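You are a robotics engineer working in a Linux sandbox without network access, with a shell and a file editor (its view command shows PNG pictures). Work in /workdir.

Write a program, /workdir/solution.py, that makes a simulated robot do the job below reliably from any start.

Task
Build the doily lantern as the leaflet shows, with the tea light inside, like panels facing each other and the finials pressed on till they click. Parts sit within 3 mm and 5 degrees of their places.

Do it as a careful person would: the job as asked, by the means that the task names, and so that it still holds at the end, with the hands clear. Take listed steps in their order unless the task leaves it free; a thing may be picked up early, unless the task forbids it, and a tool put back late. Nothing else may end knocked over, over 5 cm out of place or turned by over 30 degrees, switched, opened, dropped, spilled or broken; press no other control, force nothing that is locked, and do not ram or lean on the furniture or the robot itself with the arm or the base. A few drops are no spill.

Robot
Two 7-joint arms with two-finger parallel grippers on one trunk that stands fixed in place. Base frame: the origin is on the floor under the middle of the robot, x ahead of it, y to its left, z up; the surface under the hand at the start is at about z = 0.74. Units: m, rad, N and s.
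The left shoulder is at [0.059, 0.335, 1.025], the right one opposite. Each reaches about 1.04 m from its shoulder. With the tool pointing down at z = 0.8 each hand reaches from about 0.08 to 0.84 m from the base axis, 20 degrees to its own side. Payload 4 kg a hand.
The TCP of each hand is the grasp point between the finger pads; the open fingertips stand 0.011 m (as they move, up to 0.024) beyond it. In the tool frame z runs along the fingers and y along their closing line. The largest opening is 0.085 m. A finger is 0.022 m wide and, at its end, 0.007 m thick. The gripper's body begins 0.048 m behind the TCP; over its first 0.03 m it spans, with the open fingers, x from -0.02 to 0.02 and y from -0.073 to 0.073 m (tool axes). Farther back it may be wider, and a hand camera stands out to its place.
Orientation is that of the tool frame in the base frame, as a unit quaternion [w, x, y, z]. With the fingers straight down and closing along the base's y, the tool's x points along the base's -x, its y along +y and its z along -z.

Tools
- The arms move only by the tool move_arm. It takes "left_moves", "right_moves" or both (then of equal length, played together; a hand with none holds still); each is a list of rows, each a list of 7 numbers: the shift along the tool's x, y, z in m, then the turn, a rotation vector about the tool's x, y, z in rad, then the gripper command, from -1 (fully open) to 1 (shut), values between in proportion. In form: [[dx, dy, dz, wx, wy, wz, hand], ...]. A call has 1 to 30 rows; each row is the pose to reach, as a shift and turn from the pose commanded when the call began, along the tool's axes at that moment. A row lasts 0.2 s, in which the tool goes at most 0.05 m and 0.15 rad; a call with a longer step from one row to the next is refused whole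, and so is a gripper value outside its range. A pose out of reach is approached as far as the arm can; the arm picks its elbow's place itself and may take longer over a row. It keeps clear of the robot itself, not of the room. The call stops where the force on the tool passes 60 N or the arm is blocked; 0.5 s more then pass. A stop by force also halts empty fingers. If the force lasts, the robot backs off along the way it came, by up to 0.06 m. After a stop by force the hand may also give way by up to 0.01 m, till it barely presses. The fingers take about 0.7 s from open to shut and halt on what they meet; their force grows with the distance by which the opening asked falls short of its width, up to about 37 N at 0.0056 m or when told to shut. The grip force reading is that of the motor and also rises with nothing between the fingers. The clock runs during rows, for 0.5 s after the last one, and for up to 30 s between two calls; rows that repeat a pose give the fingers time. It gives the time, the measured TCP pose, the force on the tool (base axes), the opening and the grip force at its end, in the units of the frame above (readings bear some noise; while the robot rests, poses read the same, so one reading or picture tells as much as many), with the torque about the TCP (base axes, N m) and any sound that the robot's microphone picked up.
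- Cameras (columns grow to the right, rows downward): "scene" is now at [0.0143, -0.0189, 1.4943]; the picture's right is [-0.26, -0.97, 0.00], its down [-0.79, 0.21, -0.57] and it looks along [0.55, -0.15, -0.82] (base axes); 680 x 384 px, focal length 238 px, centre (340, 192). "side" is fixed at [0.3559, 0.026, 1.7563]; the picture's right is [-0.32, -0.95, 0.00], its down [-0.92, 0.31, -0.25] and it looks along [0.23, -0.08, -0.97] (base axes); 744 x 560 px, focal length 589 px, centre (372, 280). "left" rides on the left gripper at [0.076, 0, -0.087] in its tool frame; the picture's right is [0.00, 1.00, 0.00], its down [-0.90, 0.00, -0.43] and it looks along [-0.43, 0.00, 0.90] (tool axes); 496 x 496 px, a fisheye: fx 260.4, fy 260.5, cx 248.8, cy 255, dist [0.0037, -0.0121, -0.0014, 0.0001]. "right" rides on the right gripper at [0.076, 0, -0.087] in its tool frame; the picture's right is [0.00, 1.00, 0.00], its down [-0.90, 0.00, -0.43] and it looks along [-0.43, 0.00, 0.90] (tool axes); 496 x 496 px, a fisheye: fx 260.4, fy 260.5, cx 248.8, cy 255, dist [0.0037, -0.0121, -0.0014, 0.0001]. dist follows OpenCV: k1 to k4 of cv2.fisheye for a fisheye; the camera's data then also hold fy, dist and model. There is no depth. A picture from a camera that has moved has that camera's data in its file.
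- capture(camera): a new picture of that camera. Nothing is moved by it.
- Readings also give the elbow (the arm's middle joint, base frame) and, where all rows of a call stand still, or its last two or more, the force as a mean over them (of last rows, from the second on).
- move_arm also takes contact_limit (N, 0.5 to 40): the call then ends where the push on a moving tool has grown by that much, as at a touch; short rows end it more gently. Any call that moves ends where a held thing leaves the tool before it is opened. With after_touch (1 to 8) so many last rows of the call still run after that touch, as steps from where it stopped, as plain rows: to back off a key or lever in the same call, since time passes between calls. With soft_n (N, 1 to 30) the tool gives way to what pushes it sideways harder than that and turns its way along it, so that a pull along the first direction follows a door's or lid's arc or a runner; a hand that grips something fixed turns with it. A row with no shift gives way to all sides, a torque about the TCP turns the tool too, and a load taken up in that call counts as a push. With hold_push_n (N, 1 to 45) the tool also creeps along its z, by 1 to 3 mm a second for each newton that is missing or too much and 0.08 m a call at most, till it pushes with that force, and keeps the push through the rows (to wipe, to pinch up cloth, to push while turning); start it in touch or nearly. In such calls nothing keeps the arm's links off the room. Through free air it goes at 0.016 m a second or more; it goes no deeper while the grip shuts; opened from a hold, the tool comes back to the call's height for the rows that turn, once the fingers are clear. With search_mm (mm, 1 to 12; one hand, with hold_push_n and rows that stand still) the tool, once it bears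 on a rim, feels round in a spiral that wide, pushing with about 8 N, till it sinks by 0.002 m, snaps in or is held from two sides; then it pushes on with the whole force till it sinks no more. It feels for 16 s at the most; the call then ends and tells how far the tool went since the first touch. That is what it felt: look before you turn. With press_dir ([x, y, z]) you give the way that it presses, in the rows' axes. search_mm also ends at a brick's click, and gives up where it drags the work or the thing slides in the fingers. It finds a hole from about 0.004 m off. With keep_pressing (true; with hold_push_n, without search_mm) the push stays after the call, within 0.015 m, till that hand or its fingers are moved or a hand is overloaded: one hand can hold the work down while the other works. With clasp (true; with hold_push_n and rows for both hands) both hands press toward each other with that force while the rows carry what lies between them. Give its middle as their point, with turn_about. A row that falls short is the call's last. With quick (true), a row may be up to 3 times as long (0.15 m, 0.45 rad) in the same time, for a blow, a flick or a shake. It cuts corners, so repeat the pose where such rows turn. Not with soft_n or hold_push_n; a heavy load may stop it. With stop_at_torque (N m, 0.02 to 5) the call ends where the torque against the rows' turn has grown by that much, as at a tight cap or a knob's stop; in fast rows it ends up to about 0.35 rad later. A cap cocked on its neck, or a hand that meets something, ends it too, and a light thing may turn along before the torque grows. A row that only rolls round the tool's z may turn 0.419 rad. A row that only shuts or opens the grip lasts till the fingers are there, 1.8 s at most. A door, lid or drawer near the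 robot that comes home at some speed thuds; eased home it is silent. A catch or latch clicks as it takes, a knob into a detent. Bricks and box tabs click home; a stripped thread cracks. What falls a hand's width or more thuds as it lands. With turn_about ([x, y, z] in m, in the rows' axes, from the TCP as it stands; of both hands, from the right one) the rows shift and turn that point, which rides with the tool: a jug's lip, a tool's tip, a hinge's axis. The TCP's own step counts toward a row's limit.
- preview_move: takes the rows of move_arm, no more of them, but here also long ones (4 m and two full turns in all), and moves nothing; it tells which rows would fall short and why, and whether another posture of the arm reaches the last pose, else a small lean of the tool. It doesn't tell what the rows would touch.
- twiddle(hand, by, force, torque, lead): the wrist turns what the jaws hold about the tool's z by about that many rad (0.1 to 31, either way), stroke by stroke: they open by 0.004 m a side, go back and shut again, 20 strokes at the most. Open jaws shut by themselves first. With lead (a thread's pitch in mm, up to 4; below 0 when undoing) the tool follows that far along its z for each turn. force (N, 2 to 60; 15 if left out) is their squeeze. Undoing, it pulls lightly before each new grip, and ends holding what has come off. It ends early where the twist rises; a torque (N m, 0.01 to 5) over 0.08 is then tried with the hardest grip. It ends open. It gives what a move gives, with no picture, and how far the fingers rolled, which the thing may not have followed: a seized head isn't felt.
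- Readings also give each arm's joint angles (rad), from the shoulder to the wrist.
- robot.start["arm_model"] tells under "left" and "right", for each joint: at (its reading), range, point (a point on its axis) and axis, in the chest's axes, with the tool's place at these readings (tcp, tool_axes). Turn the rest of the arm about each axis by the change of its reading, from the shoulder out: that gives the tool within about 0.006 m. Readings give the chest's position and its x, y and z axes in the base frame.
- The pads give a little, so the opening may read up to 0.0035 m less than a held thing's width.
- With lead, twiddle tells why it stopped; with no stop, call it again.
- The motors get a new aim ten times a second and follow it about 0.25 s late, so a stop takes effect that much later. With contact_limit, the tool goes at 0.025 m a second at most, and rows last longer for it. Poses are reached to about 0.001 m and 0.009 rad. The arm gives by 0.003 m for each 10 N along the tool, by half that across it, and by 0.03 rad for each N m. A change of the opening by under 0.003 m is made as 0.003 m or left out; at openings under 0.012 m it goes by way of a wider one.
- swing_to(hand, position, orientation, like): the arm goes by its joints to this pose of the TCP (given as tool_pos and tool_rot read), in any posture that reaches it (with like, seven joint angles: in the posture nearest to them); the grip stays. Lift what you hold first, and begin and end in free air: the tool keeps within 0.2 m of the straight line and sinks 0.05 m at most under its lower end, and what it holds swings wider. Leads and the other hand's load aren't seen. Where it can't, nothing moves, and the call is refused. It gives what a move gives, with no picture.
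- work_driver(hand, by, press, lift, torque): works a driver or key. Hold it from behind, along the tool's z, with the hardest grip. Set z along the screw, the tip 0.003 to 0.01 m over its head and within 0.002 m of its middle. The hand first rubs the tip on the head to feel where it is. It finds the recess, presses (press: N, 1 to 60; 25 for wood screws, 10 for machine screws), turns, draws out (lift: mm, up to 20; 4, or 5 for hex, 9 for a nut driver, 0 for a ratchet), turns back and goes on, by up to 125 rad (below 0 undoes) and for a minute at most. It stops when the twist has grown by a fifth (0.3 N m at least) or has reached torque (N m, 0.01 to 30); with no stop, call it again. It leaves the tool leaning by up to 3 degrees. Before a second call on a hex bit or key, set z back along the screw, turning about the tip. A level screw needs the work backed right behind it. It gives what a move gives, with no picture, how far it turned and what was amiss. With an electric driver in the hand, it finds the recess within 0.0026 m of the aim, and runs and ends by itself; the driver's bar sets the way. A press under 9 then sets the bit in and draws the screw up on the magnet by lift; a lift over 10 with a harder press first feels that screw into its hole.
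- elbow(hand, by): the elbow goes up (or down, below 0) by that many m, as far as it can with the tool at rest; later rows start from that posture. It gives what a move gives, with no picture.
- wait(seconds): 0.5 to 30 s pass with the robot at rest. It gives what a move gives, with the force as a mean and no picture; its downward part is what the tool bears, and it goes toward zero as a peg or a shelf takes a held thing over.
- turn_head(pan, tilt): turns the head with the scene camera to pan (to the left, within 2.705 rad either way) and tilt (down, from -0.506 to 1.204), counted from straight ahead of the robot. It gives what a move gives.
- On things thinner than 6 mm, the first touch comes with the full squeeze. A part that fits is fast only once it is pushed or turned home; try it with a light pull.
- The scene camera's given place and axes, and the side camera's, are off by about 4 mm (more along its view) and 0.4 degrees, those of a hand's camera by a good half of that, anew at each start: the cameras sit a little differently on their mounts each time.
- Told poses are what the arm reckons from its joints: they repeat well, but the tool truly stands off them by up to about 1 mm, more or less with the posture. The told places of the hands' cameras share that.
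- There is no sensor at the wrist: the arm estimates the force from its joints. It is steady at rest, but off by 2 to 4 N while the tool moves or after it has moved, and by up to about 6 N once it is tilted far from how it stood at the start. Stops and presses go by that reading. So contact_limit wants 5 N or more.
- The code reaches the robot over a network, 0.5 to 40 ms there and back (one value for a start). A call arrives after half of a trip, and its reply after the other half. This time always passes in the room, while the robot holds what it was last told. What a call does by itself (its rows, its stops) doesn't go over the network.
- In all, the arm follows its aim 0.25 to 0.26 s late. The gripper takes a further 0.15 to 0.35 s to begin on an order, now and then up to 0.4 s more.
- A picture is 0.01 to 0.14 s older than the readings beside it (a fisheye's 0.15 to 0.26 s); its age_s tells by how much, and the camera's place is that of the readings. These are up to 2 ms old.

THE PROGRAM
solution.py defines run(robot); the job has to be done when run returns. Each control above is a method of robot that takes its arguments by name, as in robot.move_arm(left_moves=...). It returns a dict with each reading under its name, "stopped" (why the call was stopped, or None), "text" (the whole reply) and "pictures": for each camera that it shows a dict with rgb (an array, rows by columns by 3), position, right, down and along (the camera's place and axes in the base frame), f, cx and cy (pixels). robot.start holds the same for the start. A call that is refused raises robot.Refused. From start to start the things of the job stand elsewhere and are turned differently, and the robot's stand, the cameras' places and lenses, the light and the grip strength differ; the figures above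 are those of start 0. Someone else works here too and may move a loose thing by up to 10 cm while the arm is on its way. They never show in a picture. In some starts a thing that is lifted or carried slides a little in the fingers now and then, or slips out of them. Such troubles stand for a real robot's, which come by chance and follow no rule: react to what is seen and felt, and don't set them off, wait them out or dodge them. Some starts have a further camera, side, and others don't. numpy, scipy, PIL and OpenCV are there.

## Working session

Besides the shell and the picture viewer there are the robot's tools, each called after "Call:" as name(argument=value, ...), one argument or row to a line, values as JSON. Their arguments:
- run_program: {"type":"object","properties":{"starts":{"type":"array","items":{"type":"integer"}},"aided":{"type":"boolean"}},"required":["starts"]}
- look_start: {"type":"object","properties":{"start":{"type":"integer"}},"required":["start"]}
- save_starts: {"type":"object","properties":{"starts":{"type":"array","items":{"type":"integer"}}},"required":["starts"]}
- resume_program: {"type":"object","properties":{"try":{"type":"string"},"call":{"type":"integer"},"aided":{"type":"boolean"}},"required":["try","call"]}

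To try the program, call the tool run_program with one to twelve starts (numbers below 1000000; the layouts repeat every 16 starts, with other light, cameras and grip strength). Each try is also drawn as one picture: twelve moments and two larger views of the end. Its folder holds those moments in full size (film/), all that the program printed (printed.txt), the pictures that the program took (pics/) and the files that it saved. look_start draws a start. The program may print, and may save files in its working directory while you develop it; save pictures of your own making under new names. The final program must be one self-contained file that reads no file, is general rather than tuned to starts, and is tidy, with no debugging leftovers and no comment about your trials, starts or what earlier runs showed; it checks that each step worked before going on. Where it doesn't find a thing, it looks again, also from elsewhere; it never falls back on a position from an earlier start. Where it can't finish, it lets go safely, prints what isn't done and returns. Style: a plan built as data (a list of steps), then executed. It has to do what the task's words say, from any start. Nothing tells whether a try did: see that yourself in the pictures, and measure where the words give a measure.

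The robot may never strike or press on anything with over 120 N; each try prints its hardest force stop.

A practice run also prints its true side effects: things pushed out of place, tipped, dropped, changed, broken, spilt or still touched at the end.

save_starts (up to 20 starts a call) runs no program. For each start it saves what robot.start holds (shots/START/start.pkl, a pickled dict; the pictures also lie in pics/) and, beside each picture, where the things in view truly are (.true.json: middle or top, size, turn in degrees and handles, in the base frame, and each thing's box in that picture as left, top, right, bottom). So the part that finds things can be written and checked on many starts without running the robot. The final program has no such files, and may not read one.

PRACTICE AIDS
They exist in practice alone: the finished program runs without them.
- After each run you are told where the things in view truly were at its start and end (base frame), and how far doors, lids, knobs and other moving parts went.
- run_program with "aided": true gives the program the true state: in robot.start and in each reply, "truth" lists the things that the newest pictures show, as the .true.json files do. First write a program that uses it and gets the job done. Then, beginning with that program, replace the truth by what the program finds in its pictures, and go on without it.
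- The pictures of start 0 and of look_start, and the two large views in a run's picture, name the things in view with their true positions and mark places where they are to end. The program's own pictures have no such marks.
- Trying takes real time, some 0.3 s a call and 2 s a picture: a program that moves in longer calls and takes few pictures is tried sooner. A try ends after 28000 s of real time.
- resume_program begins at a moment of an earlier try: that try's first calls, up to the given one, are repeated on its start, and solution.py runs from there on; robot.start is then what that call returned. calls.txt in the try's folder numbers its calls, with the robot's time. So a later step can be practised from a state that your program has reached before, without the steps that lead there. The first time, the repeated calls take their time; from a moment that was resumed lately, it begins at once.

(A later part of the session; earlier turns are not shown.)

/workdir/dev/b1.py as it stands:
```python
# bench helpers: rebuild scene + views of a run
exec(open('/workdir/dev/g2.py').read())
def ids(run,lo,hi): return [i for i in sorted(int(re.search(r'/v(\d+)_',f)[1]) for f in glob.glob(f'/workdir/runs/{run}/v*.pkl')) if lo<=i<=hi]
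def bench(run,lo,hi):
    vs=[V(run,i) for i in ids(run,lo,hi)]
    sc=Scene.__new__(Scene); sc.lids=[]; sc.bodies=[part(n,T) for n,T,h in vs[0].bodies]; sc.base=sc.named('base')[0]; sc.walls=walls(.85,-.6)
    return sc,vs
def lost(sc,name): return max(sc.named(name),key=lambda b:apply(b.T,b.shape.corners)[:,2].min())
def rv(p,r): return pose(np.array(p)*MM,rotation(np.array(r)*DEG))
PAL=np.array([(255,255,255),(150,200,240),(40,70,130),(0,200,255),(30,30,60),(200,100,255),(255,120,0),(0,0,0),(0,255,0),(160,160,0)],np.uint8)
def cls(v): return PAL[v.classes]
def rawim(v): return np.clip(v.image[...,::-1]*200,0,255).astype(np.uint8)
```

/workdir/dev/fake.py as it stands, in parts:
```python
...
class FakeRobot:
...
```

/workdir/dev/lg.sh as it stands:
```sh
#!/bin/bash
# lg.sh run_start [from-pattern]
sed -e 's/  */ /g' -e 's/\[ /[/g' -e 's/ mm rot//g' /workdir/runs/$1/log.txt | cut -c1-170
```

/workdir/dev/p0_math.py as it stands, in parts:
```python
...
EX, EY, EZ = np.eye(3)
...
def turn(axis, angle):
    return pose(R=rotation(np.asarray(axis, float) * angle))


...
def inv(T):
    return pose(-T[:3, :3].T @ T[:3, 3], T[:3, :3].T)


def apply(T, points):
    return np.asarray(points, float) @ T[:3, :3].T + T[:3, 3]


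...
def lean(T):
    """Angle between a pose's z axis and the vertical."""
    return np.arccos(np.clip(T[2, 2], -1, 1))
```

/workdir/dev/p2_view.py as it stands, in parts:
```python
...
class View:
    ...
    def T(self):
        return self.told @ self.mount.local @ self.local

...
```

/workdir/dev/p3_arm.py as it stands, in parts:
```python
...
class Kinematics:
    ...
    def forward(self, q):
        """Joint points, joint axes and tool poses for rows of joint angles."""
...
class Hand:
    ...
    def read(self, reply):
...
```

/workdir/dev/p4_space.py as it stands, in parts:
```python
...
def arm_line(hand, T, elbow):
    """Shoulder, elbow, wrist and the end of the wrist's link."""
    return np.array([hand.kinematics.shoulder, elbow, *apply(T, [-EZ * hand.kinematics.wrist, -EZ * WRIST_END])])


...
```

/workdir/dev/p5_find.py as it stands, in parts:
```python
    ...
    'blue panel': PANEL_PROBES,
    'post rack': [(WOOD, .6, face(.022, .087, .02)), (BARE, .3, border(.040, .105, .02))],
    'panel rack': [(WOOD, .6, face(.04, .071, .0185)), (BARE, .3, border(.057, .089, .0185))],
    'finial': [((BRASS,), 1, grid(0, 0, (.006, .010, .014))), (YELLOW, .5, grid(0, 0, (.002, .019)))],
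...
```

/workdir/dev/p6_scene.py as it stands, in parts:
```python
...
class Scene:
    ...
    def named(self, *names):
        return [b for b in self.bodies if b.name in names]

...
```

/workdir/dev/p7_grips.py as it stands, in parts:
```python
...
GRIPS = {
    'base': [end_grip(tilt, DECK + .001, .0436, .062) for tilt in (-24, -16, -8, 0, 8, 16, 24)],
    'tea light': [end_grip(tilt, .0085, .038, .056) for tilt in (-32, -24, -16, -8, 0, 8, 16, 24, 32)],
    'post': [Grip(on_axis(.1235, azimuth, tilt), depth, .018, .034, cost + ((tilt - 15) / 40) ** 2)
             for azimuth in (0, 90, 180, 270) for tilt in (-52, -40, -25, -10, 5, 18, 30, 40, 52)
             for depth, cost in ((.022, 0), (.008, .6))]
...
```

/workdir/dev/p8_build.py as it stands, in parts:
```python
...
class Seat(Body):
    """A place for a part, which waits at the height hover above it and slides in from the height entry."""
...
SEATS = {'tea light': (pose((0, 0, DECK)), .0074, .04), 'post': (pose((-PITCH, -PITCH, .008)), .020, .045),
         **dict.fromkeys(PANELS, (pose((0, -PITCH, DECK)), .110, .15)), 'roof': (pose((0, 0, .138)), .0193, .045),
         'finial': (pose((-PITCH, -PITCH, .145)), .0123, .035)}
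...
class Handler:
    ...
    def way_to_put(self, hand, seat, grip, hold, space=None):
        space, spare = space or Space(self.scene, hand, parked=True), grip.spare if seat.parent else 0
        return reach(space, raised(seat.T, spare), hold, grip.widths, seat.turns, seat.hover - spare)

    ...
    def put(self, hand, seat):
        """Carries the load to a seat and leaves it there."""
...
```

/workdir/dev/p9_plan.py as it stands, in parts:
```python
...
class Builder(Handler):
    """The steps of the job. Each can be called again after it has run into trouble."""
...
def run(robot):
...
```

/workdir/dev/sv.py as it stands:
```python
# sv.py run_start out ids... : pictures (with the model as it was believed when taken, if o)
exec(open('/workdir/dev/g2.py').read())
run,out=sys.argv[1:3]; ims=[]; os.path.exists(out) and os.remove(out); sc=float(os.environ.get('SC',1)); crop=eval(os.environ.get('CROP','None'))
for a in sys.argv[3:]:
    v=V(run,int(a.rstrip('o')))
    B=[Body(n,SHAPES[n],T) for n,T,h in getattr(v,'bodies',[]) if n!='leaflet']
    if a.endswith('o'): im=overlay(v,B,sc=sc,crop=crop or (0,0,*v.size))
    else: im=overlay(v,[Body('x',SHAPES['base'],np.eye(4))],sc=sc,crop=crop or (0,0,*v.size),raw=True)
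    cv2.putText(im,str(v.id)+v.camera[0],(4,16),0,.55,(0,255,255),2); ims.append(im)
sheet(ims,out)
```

```bash
cd /workdir; dev/lg.sh 019_start22 | sed -n '/^\[5[01]/,/^\[625/p' | grep -v match | head -30; grep -v '^LOG' runs/019_start22/trace.txt | sed -n '/^#531 /,/^#583 /p' | cut -c1-200 | sed 's/armgap.*//'; cd dev; SC=4 CROP="(190,190,315,330)" python sv.py 019_start22 /tmp/a.png 514o 531o 583o 601o 621o 514 531 583 601 621
```

```text
[501 67s] placed finial 0.45 [-0.15 0.23 0.83] [0.1 -0.05 0.02] 
[506 67s] touch [0.4 1.39 -2.93] [0.12 0.11 0.35] [-2.2 0. 1.4]
[507 67s] press 22 [0.81 2.89 -1.13] [-0.3 -0.14 0.24] [-3. -1.5 23.2] 1
[509 67s] == press on a finial
[509 67s] choose finial ('right', 0) 1.79
[514 67s] confirm finial 0.89 0.89 [0.01 0.48 0.54] [0.98 0. -0. ]
[521 68s] TROUBLE the finial slipped out of the fingers
[528 69s] refound finial [651.14 -244.81 748.01] [36.31 84.58 -36.31] 0.93
[528 69s] choose finial ('right', 3) 1.14
[531 69s] confirm finial 0.80 0.78 [0.04 -0.46 -0.24] [-5.3 -0. -0. ]
[572 71s] TROUBLE the right arm found no free way
[580 72s] confirm finial 0.71 0.76 [-0.03 -0.81 -0.69] [-2.79 0. 0. ]
[580 72s] choose finial ('right', 3) 1.68
[583 73s] confirm finial 0.80 0.82 [-0.04 0.28 -0.73] [-0.1 0. 0. ]
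[588 73s] TROUBLE the finial slipped out of the fingers
[598 74s] refound finial [654.01 -237.35 747.82] [32.83 85.59 -32.83] 0.97
[598 74s] choose finial ('right', 0) 1.86
[601 74s] confirm finial 0.98 0.98 [0.05 -0.13 0.09] [0.69 0. -0. ]
[608 75s] TROUBLE the finial slipped out of the fingers
[618 76s] refound finial [493.3 -128.15 747.9 ] [37.18 84.32 -37.18] 0.83
[618 77s] choose finial ('right', 5) 1.36
[621 78s] confirm finial 0.91 0.90 [0.04 -1.34 -1.05] [-5.87 -0. 0. ]
[634 79s] slips 0.55 0.66 [-0.5 -0.12 2.72] [0.06 9.31 -0.02]
[634 79s] measure finial 0.55 [-0.91 -0.17 -1.64] [0.06 0.68 -0. ] | 0.72 [-0.4 0.9 1.94] [-0.03 0.01 -0.05]
[638 80s] measure finial 0.42 [0.04 0. 0.24] [-0.02 0.43 0. ] | 0.74 [-0.45 0.34 0.29] [0. 0.04 -0.12]
[640 80s] settle 2 [-0. -0.2 0.3]
[641 80s] peck finial 0 [0.24 -0.03 6.86] [0.08 0.09 0.04] [-1.2 0.3 1.5]
[642 80s] lowered finial 0 [0.27 0.51 2.27] [0.4 0.1 -0.07] [-1.4 0.4 2.7]
[646 80s] placed finial 0.54 [0.32 0.63 2.01] [-0.35 -0.21 0.04] 
[653 80s] touch [-0.22 0.05 -0.36] [-0.14 0.16 -0.06] [-2. 0.4 1.8]
#531 look right
#532 t=973 R move_ n1 d=[1.4, -1.1, 4.8]  -> p=[662.6, -256.3, 797.3] F=[-2.7, 1.3, 1.9] w=32.0 g=0.1 
#533 t=976 R move_ n7 d=[10.3, 0.0, 28.2] {'contact_limit': 8} -> p=[663.3, -255.8, 767.9] F=[-2.5, 1.9, 0.7] w=32.0 g=0.1 
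#534 t=977 R move_ n1 d=[0.0, 0.0, 0.0]  -> p=[663.3, -255.8, 768.0] F=[-2.7, 1.8, 0.9] w=15.2 g=25.8 
#535 t=978 R move_ n2 d=[0.0, 0.0, 0.0]  -> p=[663.3, -255.8, 768.0] F=[-2.6, 1.9, 0.8] w=15.2 g=25.5 
#536 t=980 R move_ n5 d=[-6.8, 0.0, -18.8]  -> p=[663.3, -255.9, 788.4] F=[-3.1, 0.9, -0.1] w=15.2 g=25.6 
#537 t=980 R move_ n2 d=[-5.1, 0.0, -14.1]  -> p=[663.1, -255.9, 802.7] F=[-3.0, 0.0, -0.3] w=15.2 g=25.1 
#538 t=982 R swing   -> p=[699.8, -258.7, 964.2] F=[-0.9, 1.2, -0.2] w=15.2 g=25.3 
#539 t=986 R swing   -> p=[525.3, -45.8, 934.9] F=[-2.7, -0.1, 1.9] w=15.2 g=25.4 
REFUSED swing_to it found no way there; nothing moved 
#540 t=988 R swing   -> p=[440.0, 23.0, 973.9] F=[-0.9, -0.1, 0.7] w=15.2 g=25.3 
REFUSED swing_to it found no way there; nothing moved 
#541 t=990 R swing   -> p=[393.1, 54.0, 997.8] F=[-1.4, -1.3, 0.4] w=15.2 g=25.2 
REFUSED swing_to it found no way there; nothing moved 
#542 t=991 R swing   -> p=[368.0, 68.2, 1009.5] F=[0.1, -0.3, 0.5] w=15.2 g=25.5 
REFUSED swing_to it found no way there; nothing moved 
#543 t=992 R swing   -> p=[355.0, 75.2, 1015.0] F=[-1.5, 0.3, 1.1] w=15.2 g=25.3 
REFUSED swing_to it found no way there; nothing moved 
REFUSED swing_to it found no way there; nothing moved 
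REFUSED swing_to it found no way there; nothing moved 
REFUSED swing_to it found no way there; nothing moved 
REFUSED swing_to it found no way there; nothing moved 
#544 t=992 R swing   -> p=[354.6, 74.4, 1010.2] F=[-0.3, 0.1, 0.6] w=15.2 g=25.7 
#545 t=993 R swing   -> p=[353.2, 75.0, 1004.0] F=[-1.6, 0.9, 1.5] w=15.2 g=24.9 
REFUSED swing_to it found no way there; nothing moved 
REFUSED swing_to it found no way there; nothing moved 
REFUSED swing_to it found no way there; nothing moved 
REFUSED swing_to it found no way there; nothing moved 
REFUSED swing_to it found no way there; nothing moved 
REFUSED swing_to it found no way there; nothing moved 
REFUSED swing_to it found no way there; nothing moved 
REFUSED swing_to it found no way there; nothing moved 
REFUSED swing_to it found no way there; nothing moved 
REFUSED swing_to it found no way there; nothing moved 
REFUSED swing_to it found no way there; nothing moved 
REFUSED swing_to it found no way there; nothing moved 
REFUSED swing_to it found no way there; nothing moved 
#546 t=994 R swing   -> p=[352.6, 75.5, 1003.5] F=[-1.3, 0.3, 2.2] w=15.2 g=25.4 
REFUSED swing_to it found no way there; nothing moved 
REFUSED swing_to it found no way there; nothing moved 
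#547 t=995 R swing   -> p=[352.6, 75.5, 1032.6] F=[-1.4, -0.1, 0.6] w=15.2 g=24.6 
REFUSED swing_to it found no way there; nothing moved 
REFUSED swing_to it found no way there; nothing moved 
REFUSED swing_to it found no way there; nothing moved 
#548 t=996 R swing   -> p=[351.5, 76.0, 1019.6] F=[-1.0, -0.5, 2.9] w=15.2 g=25.4 
REFUSED swing_to it found no way there; nothing moved 
#549 t=996 R swing   -> p=[350.6, 76.3, 1013.0] F=[-0.4, 1.3, 0.4] w=15.2 g=25.0 
REFUSED swing_to it found no way there; nothing moved 
#550 t=997 R swing   -> p=[350.5, 76.5, 1009.4] F=[-1.1, 0.8, 0.3] w=15.2 g=25.5 
REFUSED swing_to it found no way there; nothing moved 
#551 t=1003 R swing   -> p=[340.0, -378.4, 1100.8] F=[-1.9, 0.4, -0.9] w=15.2 g=25.6 
REFUSED swing_to it found no way there; nothing moved 
#552 t=1006 R swing   -> p=[425.1, -240.4, 1005.4] F=[-1.8, 0.1, 0.5] w=15.2 g=24.4 
REFUSED swing_to it found no way there; nothing moved 
#553 t=1008 R swing   -> p=[426.2, -97.3, 979.6] F=[-2.1, -0.3, 1.0] w=15.2 g=25.1 
REFUSED swing_to it found no way there; nothing moved 
#554 t=1010 R swing   -> p=[397.9, -11.3, 969.6] F=[-2.0, -1.3, 0.1] w=15.2 g=24.6 
REFUSED swing_to it found no way there; nothing moved 
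#555 t=1011 R swing   -> p=[374.2, 31.9, 964.2] F=[-0.5, -1.0, 0.6] w=15.2 g=24.7 
REFUSED swing_to it found no way there; nothing moved 
REFUSED swing_to it found no way there; nothing moved 
REFUSED swing_to it found no way there; nothing moved 
REFUSED swing_to it found no way there; nothing moved 
REFUSED swing_to it found no way there; nothing moved 
REFUSED swing_to it found no way there; nothing moved 
#556 t=1012 R swing   -> p=[372.4, 34.4, 963.0] F=[-1.1, -1.5, 0.5] w=15.2 g=24.6 
REFUSED swing_to it found no way there; nothing moved 
#557 t=1012 R swing   -> p=[371.2, 35.4, 962.0] F=[0.0, 0.7, 0.9] w=15.2 g=25.2 
REFUSED swing_to it found no way there; nothing moved 
REFUSED swing_to it found no way there; nothing moved 
REFUSED swing_to it found no way there; nothing moved 
#558 t=1013 R swing   -> p=[370.4, 38.1, 967.3] F=[-1.6, -0.4, 0.5] w=15.2 g=25.4 
REFUSED swing_to it found no way there; nothing moved 
REFUSED swing_to it found no way there; nothing moved 
REFUSED swing_to it found no way there; nothing moved 
#559 t=1014 R swing   -> p=[370.3, 39.1, 968.0] F=[-0.3, -0.7, -0.1] w=15.2 g=24.8 
REFUSED swing_to it found no way there; nothing moved 
#560 t=1015 R swing   -> p=[373.7, 35.9, 992.2] F=[-1.1, 0.6, -0.6] w=15.2 g=24.9 
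REFUSED swing_to it found no way there; nothing moved 
REFUSED swing_to it found no way there; nothing moved 
REFUSED swing_to it found no way there; nothing moved 
#561 t=1016 R swing   -> p=[370.7, 40.2, 984.2] F=[-0.8, 0.5, 0.8] w=15.2 g=25.1 
REFUSED swing_to it found no way there; nothing moved 
#562 t=1016 R swing   -> p=[368.5, 43.0, 980.8] F=[-0.9, -0.5, 0.7] w=15.2 g=25.1 
REFUSED swing_to it found no way there; nothing moved 
#563 t=1017 R swing   -> p=[367.7, 44.2, 978.7] F=[-0.7, -0.7, 0.5] w=15.2 g=25.1 
REFUSED swing_to it found no way there; nothing moved 
REFUSED swing_to it found no way there; nothing moved 
REFUSED swing_to it found no way there; nothing moved 
REFUSED swing_to it found no way there; nothing moved 
REFUSED swing_to it found no way there; nothing moved 
REFUSED swing_to it found no way there; nothing moved 
#564 t=1018 R swing   -> p=[367.3, 45.6, 977.9] F=[-0.8, -0.4, 0.2] w=15.2 g=24.6 
#565 t=1019 R swing   -> p=[366.1, 46.1, 976.7] F=[-0.2, -1.8, -0.2] w=15.2 g=25.4 
REFUSED swing_to it found no way there; nothing moved 
REFUSED swing_to it found no way there; nothing moved 
REFUSED swing_to it found no way there; nothing moved 
REFUSED swing_to it found no way there; nothing moved 
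REFUSED swing_to it found no way there; nothing moved 
#566 t=1019 R swing   -> p=[367.0, 46.4, 980.0] F=[-1.4, -1.1, -1.6] w=15.2 g=24.9 
REFUSED swing_to it found no way there; nothing moved 
#567 t=1020 R swing   -> p=[365.8, 48.5, 979.8] F=[-1.0, -1.1, -1.6] w=15.2 g=25.2 
REFUSED swing_to it found no way there; nothing moved 
#568 t=1021 R swing   -> p=[365.1, 48.7, 980.4] F=[-2.0, -1.2, -0.2] w=15.2 g=25.7 
REFUSED swing_to it found no way there; nothing moved 
#569 t=1022 R swing   -> p=[367.5, 47.4, 1006.4] F=[-1.2, 0.8, -0.6] w=15.2 g=25.1 
REFUSED swing_to it found no way there; nothing moved 
REFUSED swing_to it found no way there; nothing moved 
REFUSED swing_to it found no way there; nothing moved 
#570 t=1022 R swing   -> p=[365.1, 50.8, 997.3] F=[-2.2, -0.2, 1.7] w=15.2 g=25.0 
REFUSED swing_to it found no way there; nothing moved 
#571 t=1023 R swing   -> p=[364.0, 52.3, 992.4] F=[-0.1, 1.2, 0.8] w=15.2 g=25.1 
REFUSED swing_to it found no way there; nothing moved 
#572 t=1024 R swing   -> p=[362.6, 54.0, 990.5] F=[0.7, 0.6, 1.3] w=15.2 g=24.9 
REFUSED swing_to it found no way there; nothing moved 
#573 t=1027 R move_ n7 d=[52.9, -9.8, -26.5] {'contact_limit': 10} -> p=[362.2, 53.2, 1049.8] F=[-0.3, 0.0, -1.3] w=15.2 g=24.9 
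#574 t=1031 R swing   -> p=[520.4, -70.2, 929.1] F=[-2.8, -0.4, 0.2] w=15.2 g=25.2 
#575 t=1034 R swing   -> p=[663.5, -256.2, 803.0] F=[-1.9, 1.5, -1.1] w=15.2 g=25.4 
#576 t=1036 R move_ n6 d=[9.2, 0.0, 25.4] {'contact_limit': 10} -> p=[662.9, -255.8, 775.6] F=[-1.4, 0.4, 1.8] w=15.2 g=24.9 
#577 t=1038 R move_ n5 d=[3.1, 0.0, 8.5] {'contact_limit': 8} -> p=[663.7, -255.8, 767.9] F=[-1.1, 1.4, 2.5] w=15.2 g=25.0 
#578 t=1039 R move_ n1 d=[0.0, 0.0, 0.0]  -> p=[662.8, -255.3, 766.8] F=[-1.2, 1.3, 1.1] w=32.4 g=0.0 
#579 t=1041 R move_ n4 d=[-12.0, -0.0, -32.9] {'contact_limit': 10} -> p=[663.4, -255.7, 802.0] F=[-2.9, 0.5, -0.8] w=32.4 g=0.0 
#580 look right
#581 t=1042 R move_ n1 d=[0.0, 0.0, 0.0]  -> p=[663.3, -255.7, 801.6] F=[-2.9, 0.4, -1.0] w=32.4 g=0.1 
#582 t=1043 R swing   -> p=[662.8, -255.5, 803.0] F=[-2.0, 2.0, 0.9] w=32.4 g=0.0 
#583 look right
```

View /tmp/a.png

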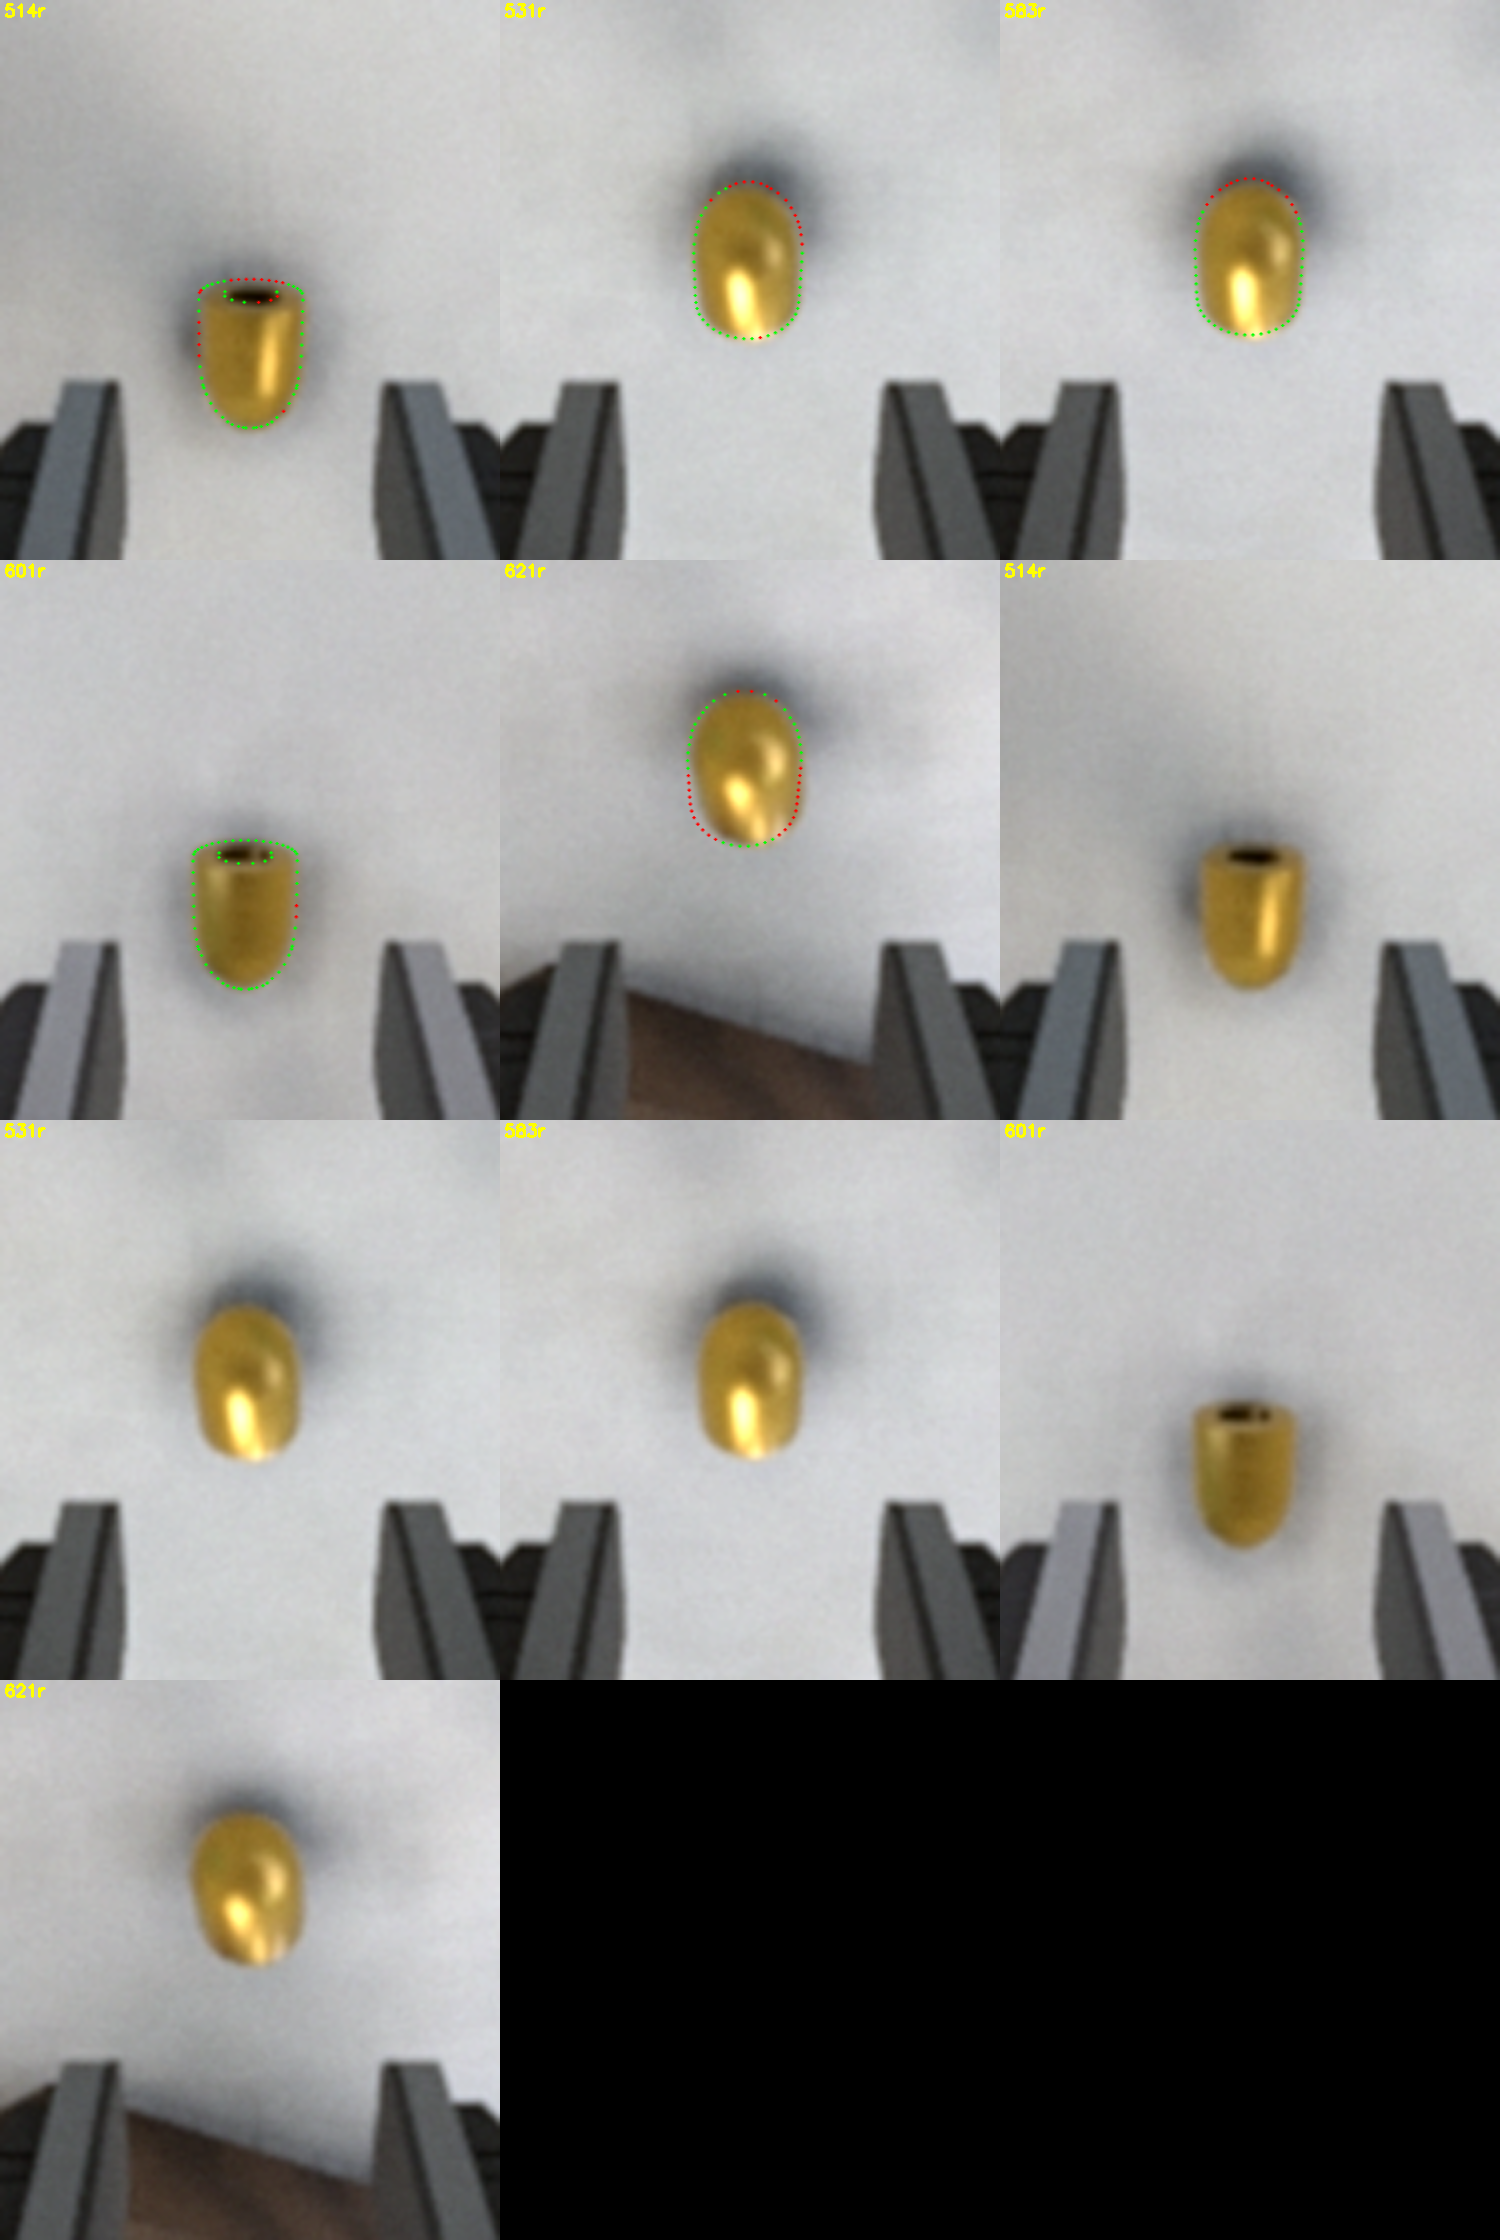

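```bash
cd /workdir; sed -n '545,552p' runs/019_start22/calls.txt | cut -c1-420; grep -c REFUSED runs/019_start*/trace.txt | tr '\n' ' '; grep -A1 '^#543 \|^#558 \|^#572 ' runs/019_start22/trace.txt | cut -c1-260
```

```text
545 993.1 s swing_to
546 993.9 s swing_to
547 994.9 s swing_to
548 995.7 s swing_to
549 996.5 s swing_to
550 997.2 s swing_to
551 1002.9 s swing_to
552 1006.4 s swing_to
runs/019_start16/trace.txt:3 runs/019_start17/trace.txt:1 runs/019_start18/trace.txt:2 runs/019_start19/trace.txt:0 runs/019_start20/trace.txt:0 runs/019_start21/trace.txt:0 runs/019_start22/trace.txt:74 runs/019_start23/trace.txt:3 #543 t=992 R swing   -> p=[355.0, 75.2, 1015.0] F=[-1.5, 0.3, 1.1] w=15.2 g=25.3 armgap min [199, 294, 294, 294] end [201, 294, 298, 297]
REFUSED swing_to it found no way there; nothing moved armgap min [200, 284, 298, 297] end [206, 284, 303, 298] [0.342 0.081 1.02 ]
--
#558 t=1013 R swing   -> p=[370.4, 38.1, 967.3] F=[-1.6, -0.4, 0.5] w=15.2 g=25.4 armgap min [201, 317, 314, 319] end [201, 317, 314, 319]
REFUSED swing_to it found no way there; nothing moved armgap min [199, 312, 313, 316] end [200, 312, 313, 316] [0.367 0.044 0.97 ]
--
#572 t=1024 R swing   -> p=[362.6, 54.0, 990.5] F=[0.7, 0.6, 1.3] w=15.2 g=24.9 armgap min [203, 307, 310, 310] end [203, 307, 310, 310]
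REFUSED swing_to it found no way there; nothing moved armgap min [203, 305, 309, 309] end [203, 305, 310, 310] [0.362 0.054 0.987]
```

```bash
cd /workdir/dev; export OMP_NUM_THREADS=1; cat >> b1.py <<'E'
def builder(run,lo,hi):
    sc,vs=bench(run,lo,hi); B=Builder(FakeRobot(int(run.split('start')[1])%16)); sc.rig=B.rig; B.scene=sc; B.site=sc.base.T
    sc.walls=pickle.load(open('/workdir/shots/scene%d.pkl'%(int(run.split('start')[1])%16),'rb'))[1]
    for b in sc.bodies:
        for c in sc.named('base','post rack','panel rack'):
            if c is not b and b.parent is None and b.name not in('base','post rack','panel rack') and lean(b.T)<.1 and .744<b.T[2,3]<.9 and np.all(np.abs(apply(inv(c.T),b.T[:3,3])[:2])<c.shape.corners.max(0)[:2]): b.put(b.T,c)
    return B,vs
E
cat > /tmp/x2.py <<'E'
exec(open('/workdir/dev/b1.py').read())
B,vs=builder('019_start22',531,531); h=B.rig.right
f=min(B.scene.named('finial'),key=lambda b:b.T[2,3])
seat=Seat('finial',turn(EZ,3*np.pi/2)@SEATS['finial'][0],B.scene.base,.0123,.035); print(seat.T[:3,3])
g=GRIPS['finial'][3]; w=B.way_to_put(h,seat,g,g.local); J=h.kinematics.forward(w.q[None])[0][0]
print(w.cost,w.before.round(2),w.q.round(2),arm_line(h,w.before,J[3]).round(3))
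E
python /tmp/x2.py; grep -h -B1 REFUSED ../runs/019_start{16,17,18,23}/trace.txt | grep REF | cut -c50-200
```

```text
[0.3646 0.0612 0.8844]
0.5858697232469705 [[ 0.33 -0.26  0.91  0.35]
 [-0.09 -0.97 -0.24  0.07]
 [ 0.94 -0.   -0.34  0.94]
 [ 0.    0.    0.    1.  ]] [ 1.79  0.85  0.35  1.78  1.02  1.19 -2.5 ] [[ 0.06  -0.33   1.025]
 [-0.003 -0.018  1.3  ]
 [ 0.065  0.141  1.042]
 [ 0.223  0.099  0.982]]
oved armgap min [440, 517, 440, 478] end [440, 541, 440, 518] [ 0.552 -0.159  0.958]
oved armgap min [337, 360, 339, 348] end [337, 360, 339, 348] [ 0.549 -0.076  1.022]
oved armgap min [169, 243, 100, 163] end [201, 245, 221, 216] [ 0.435 -0.169  1.089]
oved armgap min [445, 449, 412, 407] end [445, 449, 412, 407] [ 0.5   -0.043  0.918]
oved armgap min [380, 429, 379, 386] end [380, 429, 379, 386] [0.58  0.081 0.903]
oved armgap min [217, 370, 211, 326] end [217, 370, 211, 326] [0.514 0.006 0.954]
oved armgap min [321, 340, 289, 288] end [321, 340, 289, 288] [ 0.531 -0.209  0.918]
oved armgap min [263, 209, 263, 183] end [263, 209, 263, 183] [ 0.35  -0.196  1.134]
oved armgap min [278, 300, 239, 239] end [278, 300, 239, 239] [ 0.439 -0.208  0.919]
```

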